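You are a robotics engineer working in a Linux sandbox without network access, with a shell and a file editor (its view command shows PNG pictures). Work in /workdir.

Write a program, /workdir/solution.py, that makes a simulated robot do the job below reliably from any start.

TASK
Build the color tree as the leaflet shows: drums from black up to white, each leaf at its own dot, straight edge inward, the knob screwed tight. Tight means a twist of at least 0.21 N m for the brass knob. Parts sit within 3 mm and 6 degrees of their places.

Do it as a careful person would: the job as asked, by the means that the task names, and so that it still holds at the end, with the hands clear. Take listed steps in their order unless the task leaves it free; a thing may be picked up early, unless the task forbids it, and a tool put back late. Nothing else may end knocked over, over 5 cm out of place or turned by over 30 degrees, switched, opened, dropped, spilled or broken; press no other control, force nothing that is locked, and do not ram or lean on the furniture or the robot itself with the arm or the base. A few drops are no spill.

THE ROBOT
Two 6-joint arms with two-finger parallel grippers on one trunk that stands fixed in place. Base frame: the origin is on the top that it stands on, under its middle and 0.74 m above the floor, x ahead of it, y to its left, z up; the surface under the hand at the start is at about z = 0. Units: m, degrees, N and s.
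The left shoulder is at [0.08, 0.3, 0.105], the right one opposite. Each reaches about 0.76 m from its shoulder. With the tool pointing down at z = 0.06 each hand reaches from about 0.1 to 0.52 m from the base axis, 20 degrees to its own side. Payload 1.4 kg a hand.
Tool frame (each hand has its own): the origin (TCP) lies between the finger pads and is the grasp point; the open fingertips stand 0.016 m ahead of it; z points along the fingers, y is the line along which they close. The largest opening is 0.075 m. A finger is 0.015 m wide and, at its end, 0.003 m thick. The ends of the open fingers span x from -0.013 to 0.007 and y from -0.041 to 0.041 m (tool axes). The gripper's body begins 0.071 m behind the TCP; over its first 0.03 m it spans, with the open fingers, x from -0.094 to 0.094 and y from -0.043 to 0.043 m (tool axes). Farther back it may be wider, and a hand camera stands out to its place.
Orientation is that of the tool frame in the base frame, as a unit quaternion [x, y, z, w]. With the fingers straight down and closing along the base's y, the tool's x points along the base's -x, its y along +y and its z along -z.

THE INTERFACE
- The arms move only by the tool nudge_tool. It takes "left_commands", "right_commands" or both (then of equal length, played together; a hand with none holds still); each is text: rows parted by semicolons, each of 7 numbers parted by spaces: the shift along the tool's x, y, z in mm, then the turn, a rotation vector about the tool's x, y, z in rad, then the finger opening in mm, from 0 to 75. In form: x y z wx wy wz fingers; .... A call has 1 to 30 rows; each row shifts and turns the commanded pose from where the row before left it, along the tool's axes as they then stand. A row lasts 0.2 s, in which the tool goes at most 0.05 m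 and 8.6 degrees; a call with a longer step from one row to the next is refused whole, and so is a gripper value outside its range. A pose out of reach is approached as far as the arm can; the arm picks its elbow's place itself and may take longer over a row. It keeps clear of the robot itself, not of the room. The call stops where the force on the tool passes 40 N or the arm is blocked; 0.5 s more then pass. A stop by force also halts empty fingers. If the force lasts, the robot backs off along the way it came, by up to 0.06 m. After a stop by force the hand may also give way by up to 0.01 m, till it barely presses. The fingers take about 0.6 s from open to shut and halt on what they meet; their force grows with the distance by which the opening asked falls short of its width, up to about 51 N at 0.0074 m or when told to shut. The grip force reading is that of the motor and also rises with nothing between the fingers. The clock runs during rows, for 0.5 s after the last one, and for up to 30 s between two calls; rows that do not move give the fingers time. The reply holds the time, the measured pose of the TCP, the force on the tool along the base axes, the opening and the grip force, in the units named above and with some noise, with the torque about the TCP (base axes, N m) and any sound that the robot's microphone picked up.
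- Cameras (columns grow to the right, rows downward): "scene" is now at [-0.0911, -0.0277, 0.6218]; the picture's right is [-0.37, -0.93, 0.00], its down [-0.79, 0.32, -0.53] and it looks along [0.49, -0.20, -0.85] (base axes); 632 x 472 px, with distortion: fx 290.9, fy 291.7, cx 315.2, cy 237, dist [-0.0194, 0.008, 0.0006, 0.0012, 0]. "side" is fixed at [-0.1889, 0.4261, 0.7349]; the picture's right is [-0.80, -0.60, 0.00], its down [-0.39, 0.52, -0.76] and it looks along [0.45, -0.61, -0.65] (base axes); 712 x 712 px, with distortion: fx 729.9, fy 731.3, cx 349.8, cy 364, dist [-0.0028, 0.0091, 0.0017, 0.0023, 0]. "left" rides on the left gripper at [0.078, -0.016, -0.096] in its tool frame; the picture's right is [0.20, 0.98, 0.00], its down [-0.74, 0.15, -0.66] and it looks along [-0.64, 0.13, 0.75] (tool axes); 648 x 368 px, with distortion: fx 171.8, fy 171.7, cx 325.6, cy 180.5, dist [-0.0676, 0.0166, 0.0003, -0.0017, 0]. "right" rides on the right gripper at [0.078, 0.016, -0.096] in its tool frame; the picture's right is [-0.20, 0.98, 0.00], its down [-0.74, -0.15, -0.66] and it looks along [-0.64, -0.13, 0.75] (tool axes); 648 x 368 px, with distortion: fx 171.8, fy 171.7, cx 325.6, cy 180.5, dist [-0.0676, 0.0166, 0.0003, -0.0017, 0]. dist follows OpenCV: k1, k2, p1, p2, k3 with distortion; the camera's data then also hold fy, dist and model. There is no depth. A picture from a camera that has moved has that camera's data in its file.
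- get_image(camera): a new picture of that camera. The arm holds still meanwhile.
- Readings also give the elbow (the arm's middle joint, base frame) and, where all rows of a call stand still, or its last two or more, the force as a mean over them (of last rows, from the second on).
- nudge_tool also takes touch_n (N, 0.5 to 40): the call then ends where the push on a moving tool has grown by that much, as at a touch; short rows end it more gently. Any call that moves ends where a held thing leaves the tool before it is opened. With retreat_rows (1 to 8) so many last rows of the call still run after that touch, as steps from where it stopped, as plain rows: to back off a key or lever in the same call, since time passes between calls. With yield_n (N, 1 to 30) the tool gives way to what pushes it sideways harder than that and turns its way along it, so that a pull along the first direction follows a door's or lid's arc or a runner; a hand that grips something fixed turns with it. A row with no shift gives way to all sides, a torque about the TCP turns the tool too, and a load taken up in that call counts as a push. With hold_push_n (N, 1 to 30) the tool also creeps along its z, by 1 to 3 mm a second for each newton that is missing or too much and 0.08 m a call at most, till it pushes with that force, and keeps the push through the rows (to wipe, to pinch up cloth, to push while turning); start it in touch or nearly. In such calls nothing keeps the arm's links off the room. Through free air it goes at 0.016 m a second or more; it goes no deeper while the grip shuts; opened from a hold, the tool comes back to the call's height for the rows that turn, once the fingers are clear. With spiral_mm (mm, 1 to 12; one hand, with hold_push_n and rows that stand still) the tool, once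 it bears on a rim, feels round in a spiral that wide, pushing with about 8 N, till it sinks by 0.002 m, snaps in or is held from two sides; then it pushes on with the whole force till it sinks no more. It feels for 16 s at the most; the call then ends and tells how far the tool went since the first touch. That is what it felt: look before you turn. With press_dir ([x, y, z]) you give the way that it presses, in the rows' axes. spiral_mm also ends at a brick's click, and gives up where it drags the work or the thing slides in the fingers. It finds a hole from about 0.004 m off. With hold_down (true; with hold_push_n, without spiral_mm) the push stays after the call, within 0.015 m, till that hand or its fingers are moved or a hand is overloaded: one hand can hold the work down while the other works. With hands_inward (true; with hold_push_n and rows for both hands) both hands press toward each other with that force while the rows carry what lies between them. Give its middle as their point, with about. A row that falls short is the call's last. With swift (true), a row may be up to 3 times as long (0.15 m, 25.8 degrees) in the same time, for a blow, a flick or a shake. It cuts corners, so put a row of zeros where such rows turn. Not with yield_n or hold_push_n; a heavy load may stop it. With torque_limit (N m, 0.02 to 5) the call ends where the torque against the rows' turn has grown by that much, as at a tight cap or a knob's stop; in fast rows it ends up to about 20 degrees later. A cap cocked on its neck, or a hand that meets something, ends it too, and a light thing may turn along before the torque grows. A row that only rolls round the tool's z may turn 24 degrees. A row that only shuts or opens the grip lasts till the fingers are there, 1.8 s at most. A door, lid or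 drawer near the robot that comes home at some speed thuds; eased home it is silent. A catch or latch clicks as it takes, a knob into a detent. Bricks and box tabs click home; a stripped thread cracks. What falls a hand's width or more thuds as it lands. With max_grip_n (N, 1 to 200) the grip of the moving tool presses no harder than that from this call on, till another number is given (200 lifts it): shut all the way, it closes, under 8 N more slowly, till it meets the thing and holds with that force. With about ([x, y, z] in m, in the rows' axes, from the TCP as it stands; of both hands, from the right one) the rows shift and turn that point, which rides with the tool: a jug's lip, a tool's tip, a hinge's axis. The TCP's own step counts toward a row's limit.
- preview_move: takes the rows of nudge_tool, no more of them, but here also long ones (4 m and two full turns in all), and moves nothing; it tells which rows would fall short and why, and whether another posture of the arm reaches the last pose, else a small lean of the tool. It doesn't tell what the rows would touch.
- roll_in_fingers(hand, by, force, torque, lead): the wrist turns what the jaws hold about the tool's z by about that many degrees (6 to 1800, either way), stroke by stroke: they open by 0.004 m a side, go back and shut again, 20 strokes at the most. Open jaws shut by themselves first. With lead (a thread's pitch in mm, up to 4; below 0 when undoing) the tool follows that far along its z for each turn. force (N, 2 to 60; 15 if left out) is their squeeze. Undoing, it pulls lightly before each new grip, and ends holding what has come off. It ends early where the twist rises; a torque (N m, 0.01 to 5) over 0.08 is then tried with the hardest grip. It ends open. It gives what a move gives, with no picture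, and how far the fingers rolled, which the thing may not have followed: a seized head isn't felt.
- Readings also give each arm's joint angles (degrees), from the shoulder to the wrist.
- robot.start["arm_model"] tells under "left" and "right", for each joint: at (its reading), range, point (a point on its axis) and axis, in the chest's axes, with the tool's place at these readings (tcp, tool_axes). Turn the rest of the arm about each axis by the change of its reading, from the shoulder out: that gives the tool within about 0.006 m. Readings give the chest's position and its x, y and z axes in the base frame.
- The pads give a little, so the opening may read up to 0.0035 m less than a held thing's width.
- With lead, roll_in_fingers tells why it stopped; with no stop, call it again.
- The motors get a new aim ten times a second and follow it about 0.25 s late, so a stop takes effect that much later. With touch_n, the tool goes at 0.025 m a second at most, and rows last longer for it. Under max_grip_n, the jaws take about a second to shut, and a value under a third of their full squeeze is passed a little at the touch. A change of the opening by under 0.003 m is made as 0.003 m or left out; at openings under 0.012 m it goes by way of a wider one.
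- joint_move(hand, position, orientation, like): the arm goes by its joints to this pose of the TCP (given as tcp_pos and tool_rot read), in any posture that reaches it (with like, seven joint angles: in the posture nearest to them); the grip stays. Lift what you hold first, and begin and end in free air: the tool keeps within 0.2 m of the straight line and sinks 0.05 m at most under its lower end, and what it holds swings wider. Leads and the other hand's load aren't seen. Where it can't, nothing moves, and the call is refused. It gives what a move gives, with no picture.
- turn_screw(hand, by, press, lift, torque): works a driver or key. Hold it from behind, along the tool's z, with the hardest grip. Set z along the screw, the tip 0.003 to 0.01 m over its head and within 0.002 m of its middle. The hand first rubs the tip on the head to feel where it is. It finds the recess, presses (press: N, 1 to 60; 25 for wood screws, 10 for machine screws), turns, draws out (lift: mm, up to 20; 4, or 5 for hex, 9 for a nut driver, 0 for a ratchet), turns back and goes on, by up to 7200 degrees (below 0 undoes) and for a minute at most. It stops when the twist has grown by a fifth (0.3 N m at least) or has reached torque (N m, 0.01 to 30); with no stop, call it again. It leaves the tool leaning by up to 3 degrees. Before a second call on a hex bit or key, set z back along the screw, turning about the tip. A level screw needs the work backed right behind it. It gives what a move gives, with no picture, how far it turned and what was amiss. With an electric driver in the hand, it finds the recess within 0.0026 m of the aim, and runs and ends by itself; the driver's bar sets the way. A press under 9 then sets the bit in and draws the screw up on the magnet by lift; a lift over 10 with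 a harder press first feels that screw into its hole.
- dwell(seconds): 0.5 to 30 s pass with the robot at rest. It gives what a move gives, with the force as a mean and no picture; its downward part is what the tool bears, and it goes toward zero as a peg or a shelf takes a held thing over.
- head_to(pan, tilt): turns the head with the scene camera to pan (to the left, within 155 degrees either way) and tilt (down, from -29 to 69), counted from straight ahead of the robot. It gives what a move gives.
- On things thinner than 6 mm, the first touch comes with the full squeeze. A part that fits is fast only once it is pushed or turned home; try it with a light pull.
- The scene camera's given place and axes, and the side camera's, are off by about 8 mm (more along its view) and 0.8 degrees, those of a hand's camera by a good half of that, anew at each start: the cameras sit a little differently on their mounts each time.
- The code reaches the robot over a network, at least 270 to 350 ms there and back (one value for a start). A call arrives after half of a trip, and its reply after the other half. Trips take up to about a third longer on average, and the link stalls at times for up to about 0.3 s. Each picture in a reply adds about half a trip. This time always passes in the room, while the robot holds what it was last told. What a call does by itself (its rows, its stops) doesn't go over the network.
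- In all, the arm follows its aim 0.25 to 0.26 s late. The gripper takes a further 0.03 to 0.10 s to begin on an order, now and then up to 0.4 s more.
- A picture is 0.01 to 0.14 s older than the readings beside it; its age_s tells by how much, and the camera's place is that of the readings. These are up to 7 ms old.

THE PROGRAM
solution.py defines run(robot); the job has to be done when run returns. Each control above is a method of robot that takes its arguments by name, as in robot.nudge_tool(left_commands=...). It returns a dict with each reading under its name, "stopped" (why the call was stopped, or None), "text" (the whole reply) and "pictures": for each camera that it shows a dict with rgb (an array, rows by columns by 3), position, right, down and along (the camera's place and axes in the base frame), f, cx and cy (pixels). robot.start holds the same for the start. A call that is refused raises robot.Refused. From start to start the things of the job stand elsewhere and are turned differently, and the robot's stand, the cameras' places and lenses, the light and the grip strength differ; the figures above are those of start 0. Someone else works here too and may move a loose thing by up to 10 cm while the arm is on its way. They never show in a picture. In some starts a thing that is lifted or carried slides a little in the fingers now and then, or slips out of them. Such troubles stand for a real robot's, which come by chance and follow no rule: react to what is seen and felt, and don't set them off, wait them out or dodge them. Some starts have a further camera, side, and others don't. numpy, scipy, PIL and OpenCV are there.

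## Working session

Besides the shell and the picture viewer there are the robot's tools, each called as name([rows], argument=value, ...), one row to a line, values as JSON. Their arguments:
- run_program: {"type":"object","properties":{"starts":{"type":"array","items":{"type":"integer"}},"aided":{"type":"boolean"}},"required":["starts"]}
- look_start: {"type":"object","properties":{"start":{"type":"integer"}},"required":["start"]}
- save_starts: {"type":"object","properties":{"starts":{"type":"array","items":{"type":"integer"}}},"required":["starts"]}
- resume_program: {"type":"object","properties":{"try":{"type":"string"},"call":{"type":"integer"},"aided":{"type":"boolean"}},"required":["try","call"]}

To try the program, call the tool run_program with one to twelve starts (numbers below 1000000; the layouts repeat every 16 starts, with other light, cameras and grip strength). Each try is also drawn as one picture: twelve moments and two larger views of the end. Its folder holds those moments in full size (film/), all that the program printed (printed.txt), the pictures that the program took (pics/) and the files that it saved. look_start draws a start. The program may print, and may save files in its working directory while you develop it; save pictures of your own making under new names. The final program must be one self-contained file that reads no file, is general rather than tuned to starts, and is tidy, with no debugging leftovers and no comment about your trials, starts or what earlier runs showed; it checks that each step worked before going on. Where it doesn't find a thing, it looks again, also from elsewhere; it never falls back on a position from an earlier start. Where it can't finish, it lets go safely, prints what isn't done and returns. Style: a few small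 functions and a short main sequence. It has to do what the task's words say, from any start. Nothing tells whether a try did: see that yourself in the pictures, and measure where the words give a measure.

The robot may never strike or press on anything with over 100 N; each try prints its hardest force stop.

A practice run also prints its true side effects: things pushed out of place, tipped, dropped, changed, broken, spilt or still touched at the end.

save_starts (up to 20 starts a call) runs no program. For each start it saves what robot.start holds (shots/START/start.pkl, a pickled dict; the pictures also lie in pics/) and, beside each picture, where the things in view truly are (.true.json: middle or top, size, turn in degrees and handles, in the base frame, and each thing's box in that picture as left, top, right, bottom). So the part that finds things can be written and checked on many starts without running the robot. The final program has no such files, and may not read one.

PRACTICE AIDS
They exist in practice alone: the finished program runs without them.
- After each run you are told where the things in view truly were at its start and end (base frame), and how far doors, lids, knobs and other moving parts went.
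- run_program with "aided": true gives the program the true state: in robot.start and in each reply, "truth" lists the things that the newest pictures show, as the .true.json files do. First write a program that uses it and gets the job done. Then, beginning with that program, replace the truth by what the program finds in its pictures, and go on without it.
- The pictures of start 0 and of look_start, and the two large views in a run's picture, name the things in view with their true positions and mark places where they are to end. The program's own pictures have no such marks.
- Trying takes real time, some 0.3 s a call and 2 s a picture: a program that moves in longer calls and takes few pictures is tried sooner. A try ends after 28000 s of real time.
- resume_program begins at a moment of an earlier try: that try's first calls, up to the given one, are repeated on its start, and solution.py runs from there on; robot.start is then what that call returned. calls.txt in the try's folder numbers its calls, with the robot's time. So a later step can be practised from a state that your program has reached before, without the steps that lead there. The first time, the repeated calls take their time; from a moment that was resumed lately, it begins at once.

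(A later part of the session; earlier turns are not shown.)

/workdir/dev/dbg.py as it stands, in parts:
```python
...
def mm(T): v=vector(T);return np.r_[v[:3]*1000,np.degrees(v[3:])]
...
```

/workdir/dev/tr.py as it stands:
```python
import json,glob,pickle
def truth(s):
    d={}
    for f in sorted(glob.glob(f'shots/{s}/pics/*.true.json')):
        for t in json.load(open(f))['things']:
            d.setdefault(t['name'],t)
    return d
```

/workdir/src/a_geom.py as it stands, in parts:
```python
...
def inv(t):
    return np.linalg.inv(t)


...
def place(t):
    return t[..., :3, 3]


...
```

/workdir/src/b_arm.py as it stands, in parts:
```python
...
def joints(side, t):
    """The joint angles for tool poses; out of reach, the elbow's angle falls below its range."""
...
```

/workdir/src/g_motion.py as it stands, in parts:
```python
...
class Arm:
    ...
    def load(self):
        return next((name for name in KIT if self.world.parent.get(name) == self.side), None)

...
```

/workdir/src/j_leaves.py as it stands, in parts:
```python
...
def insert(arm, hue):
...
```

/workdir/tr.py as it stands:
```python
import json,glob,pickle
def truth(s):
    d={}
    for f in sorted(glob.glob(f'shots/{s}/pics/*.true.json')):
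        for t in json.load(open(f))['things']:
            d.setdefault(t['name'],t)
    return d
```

View /workdir/v/a.png

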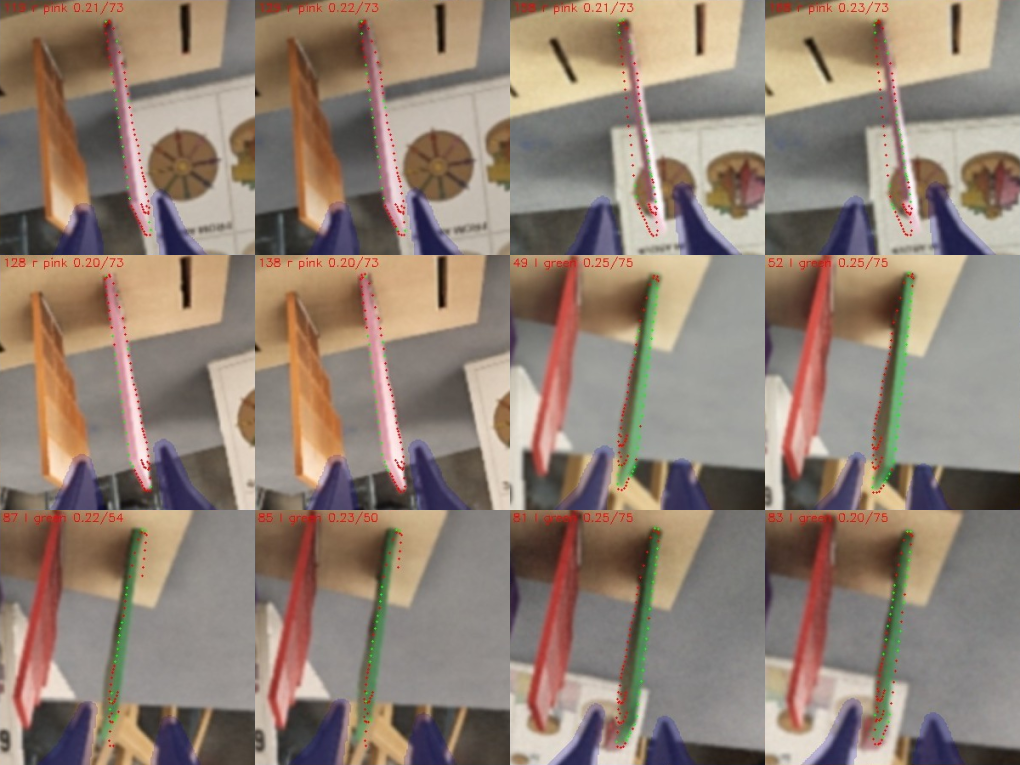

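```bash
cd /workdir && grep -A200 "carry knob" runs/019_start2/log.txt | grep -v " \(yellow\|green\|teal\|blue\|purple\|pink\|red\|orange\) " | sed 's/  */ /g' | cut -c1-165 | awk 'NR>12 && NR<52'; grep "stroke [0-9]" runs/019_start14/log.txt | cut -c1-120 | head -30
```

```text
[1302s c516] grip knob 0.030 [-0.9 0.7 0.3 -0.2 0.2 0.1]
[1302s c517] fit #355 173 r knob 0.45/28 inn [ 0.4 -0.8 0.5 0.5 0.5 -0. ] vs truth [-2.2 2.3 0.4] tilt 0
[1304s c518] right at [ 206. -401. 63.] err [-3.5 3.2 -8.1] 1.5 F [ 0.5 0.4 -2.2] M [-0.02, -0.03, -0.03] w 0.030 54.800
[1310s c519] right at [ 386. -172. 213.] err [-0.6 1.1 -5.9] 1.4 F [ 0.7 0.7 -1.4] M [-0.04, 0.01, -0.01] w 0.030 54.800
[1312s c520] right at [ 385. -171. 213.] err [-0.9 0.4 -4.8] 1.0 F [ 0.1 -0.7 -0.4] M [-0.01, 0.03, -0.01] w 0.030 54.900
[1312s c521] fit 174 r foot 0.00/0
[1312s c521] fit #356 174 r disc 0.27/55 inn [ 0.3 -0.5 -0.6 0.1 -0.2 0. ] vs truth [-0.9 0.7 -1.4] tilt 0
[1312s c521] expect foot 0.379
[1312s c521] fit #365 174 r knob 0.39/29 inn [-0.2 -0.2 0. 0.2 -0. -0. ] vs truth [-0.1 -0.4 -2.3] tilt 1
[1316s c522] right at [ 384. -172. 196.] err [-1.9 -0.5 -1.8] 0.5 F [ 0.5 -0.2 -0.3] M [0.03, 0.01, 0.05] w 0.030 54.800
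[1316s c523] fit 175 r foot 0.00/0
[1316s c523] fit #366 175 r disc 0.21/47 BAD inn [-0.1 -0.7 0.2 0.1 -0.1 -0. ] vs truth [-0.9 1.1 -0.8] tilt 0
[1316s c523] expect foot 0.360
[1316s c523] fit #374 175 r knob 0.29/29 inn [-0.1 -0.1 0. -0.1 0.1 0. ] vs truth [-0.8 0.5 -1.9] tilt 0
[1320s c524] right at [ 385. -172. 195.] err [-0.8 -0.3 -0.3] 0.2 F [-0.3 -0.9 -0.8] M [-0.02, 0.0, 0.0] w 0.030 54.800
[1324s c525] right at [ 386. -172. 184.] err [1.5 0.2 2.4] 0.5 F [ 1.2 -0.1 -0.6] M [0.04, 0.1, 0.0] w 0.030 54.500
[1324s c525] onto knob [ 0.5 0.6 165.4 -0.2 -0.2 38.9]
[1330s c526] right at [ 386. -165. 186.] err [ 2. -0. 4.4] 1.8 F [-0.2 0.5 -0.7] M [-0.54, 0.22, 0.07] w 0.030 53.900
[1333s c527] right at [ 386. -164. 187.] err [-0. 0.3 0.2] 0.4 F [ 0.2 -0.2 -0.9] M [0.03, -0.06, 0.02] w 0.030 54.400
[1335s c528] right at [ 386. -164. 187.] err [-0. 0.3 0.3] 0.4 F [0.1 1. 0. ] M [-0.03, 0.02, -0.02] w 0.045 0.100
[1340s c529] right at [ 389. -170. 187.] err [2.8 2.1 3. ] 1.0 F [-0.4 -0.4 -0.5] M [-0.01, -0.02, 0.0] w 0.045 0.000
[1340s c530] fit 176 r foot 0.00/0
[1340s c530] fit #375 176 r knob 0.31/49 inn [-0.5 -0.3 -0.7 0.1 -0. -0. ] vs truth [-0.1 1.1 -2.6] tilt 0
[1340s c530] expect foot 0.382
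[1340s c530] stroke 0 True 88.496 0.377 165.117 [0.387, -0.167, 0.176, -39.0, 0]
[1343s c531] right at [ 388. -170. 187.] err [1.4 1.8 2.7] 0.9 F [-1.3 0.8 1.1] M [0.06, 0.04, -0.01] w 0.030 54.500
[1349s c532] right at [ 388. -165. 189.] err [ 4.3 -0.2 7.4] 2.4 F [ 0.3 -1.3 1.4] M [-0.32, 0.17, 0.05] w 0.030 55.300
[1352s c533] right at [ 388. -165. 189.] err [ 2.1 -0.4 3.3] 0.8 F [ 0.2 -0.5 -2.1] M [-0.04, 0.08, 0.01] w 0.030 54.800
[1354s c534] right at [ 388. -165. 190.] err [ 2.3 -0.7 3.4] 0.9 F [-0.8 0.5 0.3] M [-0.01, 0.0, -0.01] w 0.045 0.200
[1359s c535] right at [ 389. -171. 187.] err [2.4 0.8 3. ] 0.9 F [-2.2 -0.6 -1.3] M [-0.01, -0.01, 0.0] w 0.045 0.100
[1359s c536] fit 177 r foot 0.00/0
[1359s c536] fit #382 177 r knob 0.34/49 inn [-0.6 0.4 -0.7 -0. -0. 0.1] vs truth [ 0.3 0.8 -2.9] tilt 0
[1359s c536] expect foot 0.406
[1359s c536] stroke 1 True 88.564 0.126 164.809 [0.387, -0.167, 0.176, -127.0, 0]
[1362s c537] right at [ 387. -170. 187.] err [0.9 1.5 3. ] 0.9 F [-0.1 0.4 -0.7] M [0.05, 0.04, 0.01] w 0.030 54.500
[1367s c538] right at [ 388. -165. 189.] err [4.4 0.1 7.4] 2.3 F [ 0.1 -0.4 -0.5] M [-0.34, 0.16, 0.02] w 0.030 54.700
[1370s c539] right at [ 388. -165. 189.] err [ 2. -0.3 3.4] 0.7 F [-0.1 0.7 -0.5] M [0.01, -0.05, -0.01] w 0.030 54.800
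[1372s c540] right at [ 388. -165. 189.] err [ 2. -0.2 3.5] 0.7 F [ 0.4 -0.5 0.8] M [0.0, 0.01, -0.02] w 0.045 0.100
[1377s c541] right at [ 389. -170. 187.] err [2.1 1.7 3.1] 1.0 F [-0.6 0. -1.2] M [0.0, -0.05, 0.01] w 0.045 0.200
[1427s c553] stroke 0 True 89.057 0.406 166.237 [0.283, 0.158, 0.176, -18.0, 0]
[1446s c559] stroke 1 True 88.461 -0.190 165.930 [0.283, 0.158, 0.176, -106.0, 0]
[1466s c565] stroke 2 True 88.984 -0.042 165.621 [0.283, 0.158, 0.175, 165.0, 0]
[1485s c571] stroke 3 True 88.796 0.147 165.312 [0.284, 0.158, 0.175, 77.0, 0]
[1503s c577] stroke 4 True 89.502 0.073 165.002 [0.284, 0.158, 0.175, -12.0, 0]
[1522s c583] stroke 5 True 89.233 -0.120 164.692 [0.284, 0.158, 0.174, -100.0, 0]
[1540s c589] stroke 6 True 89.227 -0.030 164.382 [0.284, 0.158, 0.174, 172.0, 0]
[1559s c595] stroke 7 True 89.310 0.024 164.072 [0.284, 0.158, 0.174, 85.0, 0]
[1578s c601] stroke 8 True 89.793 0.015 163.760 [0.284, 0.158, 0.174, -5.0, 0]
[1597s c607] stroke 9 True 89.614 -0.007 163.449 [0.284, 0.158, 0.173, -94.0, 0]
[1616s c613] stroke 10 True 89.990 0.007 163.136 [0.284, 0.158, 0.173, 175.0, 0]
[1635s c619] stroke 11 True 89.621 0.052 162.825 [0.284, 0.158, 0.173, 85.0, 0]
[1653s c625] stroke 12 True 89.917 0.004 162.513 [0.284, 0.158, 0.172, -5.0, 0]
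[1672s c631] stroke 13 True 90.528 -0.093 162.199 [0.284, 0.158, 0.172, -95.0, 0]
[1690s c637] stroke 14 True 89.982 0.143 161.886 [0.284, 0.158, 0.172, 175.0, 0]
[1708s c643] stroke 15 True 90.291 0.402 161.573 [0.283, 0.159, 0.171, 84.0, 0]
[1727s c649] stroke 16 True 90.244 -0.135 161.259 [0.283, 0.159, 0.171, -7.0, 0]
[1746s c655] stroke 17 True 90.322 0.198 160.946 [0.283, 0.159, 0.171, -98.0, 0]
[1765s c661] stroke 18 True 90.684 0.445 160.631 [0.283, 0.16, 0.17, 173.0, 0]
[1783s c667] stroke 19 True 90.877 0.463 160.315 [0.283, 0.16, 0.17, 81.0, 0]
[1802s c673] stroke 20 True 90.740 -0.001 160.000 [0.283, 0.16, 0.17, -9.0, 0]
[1820s c679] stroke 21 True 90.841 -0.134 160.000 [0.283, 0.161, 0.17, -100.0, 0]
[1839s c685] stroke 22 True 90.345 0.114 160.000 [0.283, 0.161, 0.169, 171.0, 0]
[1858s c691] stroke 23 True 90.619 0.432 160.000 [0.283, 0.161, 0.169, 80.0, 0]
```

```bash
cd /workdir && f(){ sed 's/  */ /g;s/\[ /[/g' | cut -c1-135; }; grep -B14 "TROUBLE the knob" runs/019_start2/log.txt | grep -v "fit\|expect" | f; grep -B22 "TROUBLE the knob" runs/019_start14/log.txt | grep -v "fit\|expect" | f; for s in 3 4 10; do echo; grep -m1 -B13 "TROUBLE the .* held up" runs/019_start$s/log.txt | grep -v "expect\|twin" | f; done
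```

```text
[1764s c668] stroke 23 True 88.683 0.003 160.000 [0.388, -0.167, 0.169, 52.0, 0]
[1767s c669] right at [390. -167. 184.] err [3. 4.3 4.5] 1.7 F [-1.5 0.5 0.4] M [0.0, -0.07, 0.06] w 0.030 54.700
[1769s c670] right at [402. -159. 189.] err [18.7 5.2 12.4] 53.8 F [1.3 1.2 2.2] M [0.04, -0.01, 0.04] w 0.000 42.100
[1769s c670] ! right [] stopped in row 9 (right hand): the held thing left the tool; the commanded pose is now the measured one
[1769s c670] TROUBLE the knob slipped out of the fingers
[1839s c685] stroke 22 True 90.345 0.114 160.000 [0.283, 0.161, 0.169, 171.0, 0]
[1842s c686] left at [289. 163. 184.] err [8.1 2.5 4.7] 0.7 F [-0.1 0.3 1. ] M [-0.17, -0.07, -0.06] w 0.030 59.000
[1847s c687] left at [287. 160. 182.] err [4.3 -8. 7. ] 2.9 F [-3.8 -3.4 0.4] M [0.03, -0.34, 0.11] w 0.030 59.100
[1850s c688] left at [287. 160. 182.] err [2.1 -5.5 4. ] 2.8 F [-2.2 -2.5 0.1] M [0.02, -0.43, -0.01] w 0.030 59.300
[1852s c689] left at [289. 165. 181.] err [4.6 -0.8 3. ] 1.2 F [-0.5 -0.3 0.9] M [-0.03, 0.02, -0.03] w 0.045 0.000
[1858s c690] left at [289. 163. 183.] err [8.5 3.1 4.2] 0.5 F [0.5 -1. -0.1] M [-0.02, 0.02, 0.0] w 0.045 0.100
[1858s c691] stroke 23 True 90.619 0.432 160.000 [0.283, 0.161, 0.169, 80.0, 0]
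[1861s c692] left at [289. 164. 183.] err [8.7 3.3 4.2] 0.6 F [0.4 -0.1 0.3] M [-0.01, 0.02, -0.02] w 0.030 58.900
[1864s c693] left at [303. 152. 190.] err [19.7 -16.1 14.8] 33.3 F [0.1 0.4 0.1] M [-0.05, -0.01, -0.02] w 0.000 45.500
[1864s c693] ! left [] stopped in row 13 (left hand): the held thing left the tool; the commanded pose is now the measured one
[1864s c693] TROUBLE the knob slipped out of the fingers

[125s c41] left at [69. -130. 128.] err [4.7 4.7 0.5] 0.9 F [-0.1 1. 0. ] M [0.04, 0.0, -0.01] w 0.058 0.100
[128s c42] left at [55. -153. 77.] err [1.1 -1.1 -1. ] 0.2 F [0.6 0.5 -0.1] M [-0.01, 0.03, 0.0] w 0.058 0.000
[128s c43] fit #34 19 l black 0.51/66 inn [0.6 6. 1.7 0.2 0.1 0. ] vs truth [1.4 -4.5 1.2] tilt 0
[132s c44] left at [27. -156. 54.] err [0.5 -0.3 0.5] 0.4 F [-0.1 -1.6 0.6] M [0.03, -0.02, -0.04] w 0.058 0.000
[132s c45] fit #35 20 l black 0.58/66 inn [-0.3 1.3 0.9 0.2 0.1 -0. ] vs truth [1.8 -4.4 0.4] tilt 0
[134s c46] left at [16. -155. 42.] err [7.6 2.8 7.3] 0.3 F [0.1 1.2 0. ] M [0.04, 0.0, 0.0] w 0.058 0.100
[134s c47] fit #36 21 l black 0.50/66 inn [0.3 1.1 0.4 0.2 0. -0. ] vs truth [0.9 -4.6 -0. ] tilt 0
[136s c48] left at [16. -155. 42.] err [8. 3.1 7.3] 0.4 F [0.9 -0.5 -0.5] M [0.0, -0.03, 0.01] w 0.058 0.100
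[136s c48] TROUBLE the left hand is held up

[124s c40] carry black 1.481 left 40 -131.207
[132s c41] left at [164. -247. 81.] err [-0.8 -0.2 3.1] 0.5 F [-0.9 2.2 -0.5] M [0.0, 0.05, -0.02] w 0.058 0.100
[132s c42] fit #34 18 l black 0.43/67 inn [-3.4 6.4 1.1 0.1 0.2 0.1] vs truth [5.4 -5.9 0.6] tilt 0
[135s c43] left at [147. -268. 53.] err [-0.5 1.4 0.1] 0.6 F [-0.6 2.1 -0.5] M [-0.03, -0.02, -0.04] w 0.058 0.100
[135s c44] fit #35 19 l black 0.40/66 inn [1.3 2.7 0.1 0.1 0.2 0. ] vs truth [3.2 -4.5 -0.4] tilt 0
[137s c45] left at [147. -268. 53.] err [13.1 13.7 19. ] 0.7 F [-0.9 2.1 0.7] M [0.0, -0.02, 0.01] w 0.058 0.100
[137s c46] fit #36 20 l black 0.40/66 inn [0. 0.7 -0.1 0.2 0.1 -0. ] vs truth [3.2 -4.6 -0.6] tilt 0
[139s c47] left at [147. -268. 53.] err [13.2 13.9 19. ] 0.7 F [-0.6 2.1 -0.1] M [0.0, -0.02, -0.01] w 0.058 0.000
[139s c47] TROUBLE the left hand is held up

[176s c59] carry dark grey 1.975 right 40 81.781
[182s c60] right at [176. 20. 87.] err [-1.1 -1.1 20.6] 0.5 F [0.4 -0.7 -0.8] M [-0.02, -0.01, -0.03] w 0.057 0.000
[182s c61] fit #43 24 r dark grey 0.44/65 inn [-0.9 -6.2 1.2 -0.2 0.1 -0. ] vs truth [-0.8 7.1 1.2] tilt 0
[186s c62] right at [182. 48. 47.] err [1.3 0.2 6. ] 0.2 F [-0.9 -0.2 -0.6] M [0.02, -0.01, 0.0] w 0.057 0.100
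[186s c63] fit #44 25 r dark grey 0.51/64 inn [-1.3 -0.1 0.4 -0.1 -0. -0. ] vs truth [0.5 5.6 0.4] tilt 0
[190s c64] right at [185. 65. 29.] err [1. 0.8 7. ] 0.3 F [-0.6 0.1 -0.2] M [-0.02, -0.01, -0.02] w 0.057 0.000
[190s c65] fit #45 26 r dark grey 0.40/64 inn [1.2 -0.2 0.3 -0.3 0.2 -0. ] vs truth [-1. 5.3 0.4] tilt 0
[193s c66] right at [184. 65. 30.] err [0.5 0.8 7.9] 0.4 F [-0.3 -0.2 -0.9] M [0.04, 0.01, 0.01] w 0.057 0.100
[193s c66] TROUBLE the right hand is held up
```

```bash
cd /workdir && python3 - <<'E'
import sys;sys.path.insert(0,'dev')
from lib import *
R={r['n']:r for r in pickle.load(open('runs/019_start4/replies.pkl','rb'))}
print([l for l in R[45]['text'].split('\n') if not l.startswith('right')])
for run in ('019_start14','019_start2'):
  R=[r for r in pickle.load(open(f'runs/{run}/replies.pkl','rb'))]
  k=[i for i,r in enumerate(R) if 'left the tool' in r['text']][0]
  for i in range(k-2-5*23,k,15): print(R[i]['n'],(place(R[i]['read'])*1000).round(1),((place(R[i]['read'])-place(R[i]['aim']))*1000).round(1),mm(inv(R[i]['aim'])@R[i]['read'])[3:].round(1),joints(R[i]['side'],R[i]['read']).round(),joints(R[i+2]['side'],R[i+2]['read']).round())
E
grep -h "  ?" runs/01*/log.txt | head -3; cat dev/x6.py | head -30; head -c 1500 runs/016*/printed.txt
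```

```text
['time_s: 136.6', 'left_tcp_pos: [0.1468, -0.2677, 0.053]', 'left_tool_rot: [0.869, 0.347, -0.313, 0.165]', 'left_contact_force: [-0.9, 2.1, 0.7]', 'left_moment: [0.0, -0.02, 0.01]', 'left_gripper_width: 0.0581', 'left_grip_force: 0.1', 'left_joint angles: [75.2, 56.0, 0.0, 43.2, 54.1, 57.0, -53.2]', 'left_elbow: [0.1211, 0.069, 0.253]', 'left hand out of reach, approached as far as the arm can: row 1 (row 1: the arm would meet the other arm; short by 0.013 m and 0.0 degrees)', "left joints allow a turn about the tool's z of: [30.0, 0.0]", 'chest position: [0.0, 0.0, 0.1049]', 'chest axes: [[1.0, 0.0, 0.0], [0.0, 1.0, 0.0], [0.0, 0.0, 1.0]]', 'head pan, tilt: [0.1, 62.0]']
552 [282.6 155.3 187.7] [ 1.7 -2.   2.2] [ 0.5 -0.4 -0. ] [ 41. -12. 102.  70. 114.  49.] [ 24. -12. 103.  70.  67. -49.]
570 [283.9 156.9 187.1] [ 2.7 -0.8  2.5] [ 0.2 -0.5 -0.4] [ 41. -12. 103.  70. 114.  49.] [ 24. -12. 102.  71.  67. -50.]
588 [285.6 157.7 187.3] [ 4.4 -0.2  3.6] [ 0.5 -0.5 -0.5] [ 40. -12. 103.  69. 114.  48.] [ 24. -12. 102.  70.  66. -50.]
606 [286.2 159.8 185.5] [4.9 1.9 2.8] [ 0.1 -0.3 -0.4] [ 40. -12. 103.  69. 114.  48.] [ 24. -11. 102.  70.  66. -50.]
624 [287.  161.  184.5] [5.7 2.9 2.7] [ 0.3 -0.3 -0.3] [ 39. -13. 103.  69. 114.  47.] [ 23. -11. 103.  70.  64. -51.]
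642 [287.6 162.2 184.1] [6.2 3.9 3.3] [ 0.2 -0.3 -0.3] [ 39. -13. 104.  69. 114.  47.] [ 23. -11. 103.  70.  64. -51.]
660 [288.5 162.9 183.1] [7.2 3.9 3.2] [ 0.2 -0.1 -0.1] [ 39. -13. 104.  68. 113.  46.] [ 23. -11. 103.  70.  64. -52.]
678 [288.1 164.  183.4] [7.6 4.3 4.2] [ 0.  -0.1 -0.4] [ 39. -13. 104.  69. 113.  47.] [ 23. -11. 103.  70.  64. -51.]
529 [ 389.3 -169.8  187.3] [2.8 2.1 3. ] [ 0.5 -0.9 -0.3] [ 17.   6.  85.  67.  70. -43.] [ 29.   6.  85.  68. 115.  50.]
547 [ 388.9 -170.   187.5] [2.5 1.7 4.1] [ 0.4 -1.  -0.4] [ 17.   6.  85.  67.  69. -43.] [ 29.   6.  85.  68. 115.  50.]
565 [ 389.4 -169.8  185.5] [3.1 1.5 3.1] [ 0.6 -0.7 -0.2] [ 17.   6.  85.  67.  70. -43.] [ 29.   6.  85.  68. 115.  50.]
583 [ 391.6 -170.2  185. ] [5.  1.5 3.6] [ 0.5 -0.9 -0.4] [ 17.   7.  85.  67.  70. -43.] [ 29.   6.  85.  68. 115.  50.]
601 [ 391.6 -169.5  184.9] [5.2 1.9 4.4] [ 0.5 -1.2 -0.4] [ 17.   6.  85.  67.  69. -43.] [ 29.   6.  86.  67. 115.  49.]
619 [ 393.7 -171.   183.2] [7.  0.8 3.7] [ 0.5 -1.2 -0.6] [ 16.   7.  85.  66.  69. -43.] [ 28.   7.  85.  68. 114.  50.]
637 [ 394.2 -170.1  183.4] [7.4 1.6 4.4] [ 0.4 -1.2 -0.5] [ 16.   7.  85.  67.  69. -43.] [ 28.   7.  85.  68. 114.  50.]
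655 [ 394.6 -169.6  183.3] [7.8 2.2 4.3] [ 0.1 -1.  -0.4] [ 16.   7.  84.  67.  69. -43.] [ 28.   7.  85.  68. 114.  50.]
@guarded
def run(robot):
    world=World(robot)
    for arm in world.arms.values():
        spot=place(arm.tool())
        arm.go(tool(spot+.12*Z,arm.facing(spot),35),settle=False,step=.03)
    seed(world,layout_of(robot.start))
    for arm in world.arms.values(): arm.rest()
    a=world.arms['right']
    a.travel(tool((.22,-.38,.12),-20,5));a.grip(.05)
    data=[];texts=set()
    for r in (.07,.085,.1,.12):
      p=arm_base('right')*[1,1,0]+r*turn(Z,-20)@X
      for lean in range(-40,11,10):
        out=f'{r} {lean:4d} '
        for off in range(-105,106,15):
            G=pinch('knob',p,-20+off,lean)
            mid=pose(turn(Z,-20)@X*.1+Z*.03)@G
            steps=[vector(inv(x)@y)*[1000,1000,1000,1,1,1] for x,y in ((a.aim,mid),(mid,G))]
            rep=robot.preview_move(right_commands=';'.join(' '.join(f'{v:.5f}' for v in (*s,50)) for s in steps))
            t=rep['text'];data.append((r,lean,off,G,t))
            out+=' ok ' if 'short' not in t.lower() or 'no row' in t.lower() else '  x '
        note(out)
    pickle.dump(data,open('prev.pkl','wb'))
    print(data[0][4][:500]);print(data[-8][4][:500]);print(data[-60][4][:500])
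right hand would fall short: row 2 (row 2: the arm would meet the robot's body; short by 0.071 m and 0.0 degrees; no clear posture reaches the last pose from here)
right hand would fall short: row 2 (row 2: the arm would meet the robot's body; short by 0.065 m and 0.0 degrees; no clear posture reaches the last pose from here; it does with the tool turned by [-12.0, 27.0, -4.0] degrees about the base axes)
right hand would fall short: row 2 (row 2: the arm would meet the robot's body; short by 0.019 m and 0.0 degrees; no clear posture reaches the last pose from here; it does with the tool turned by [8.0, 12.0, 5.0] degrees about the base axes)
[16s c6] cpu 1.315
```

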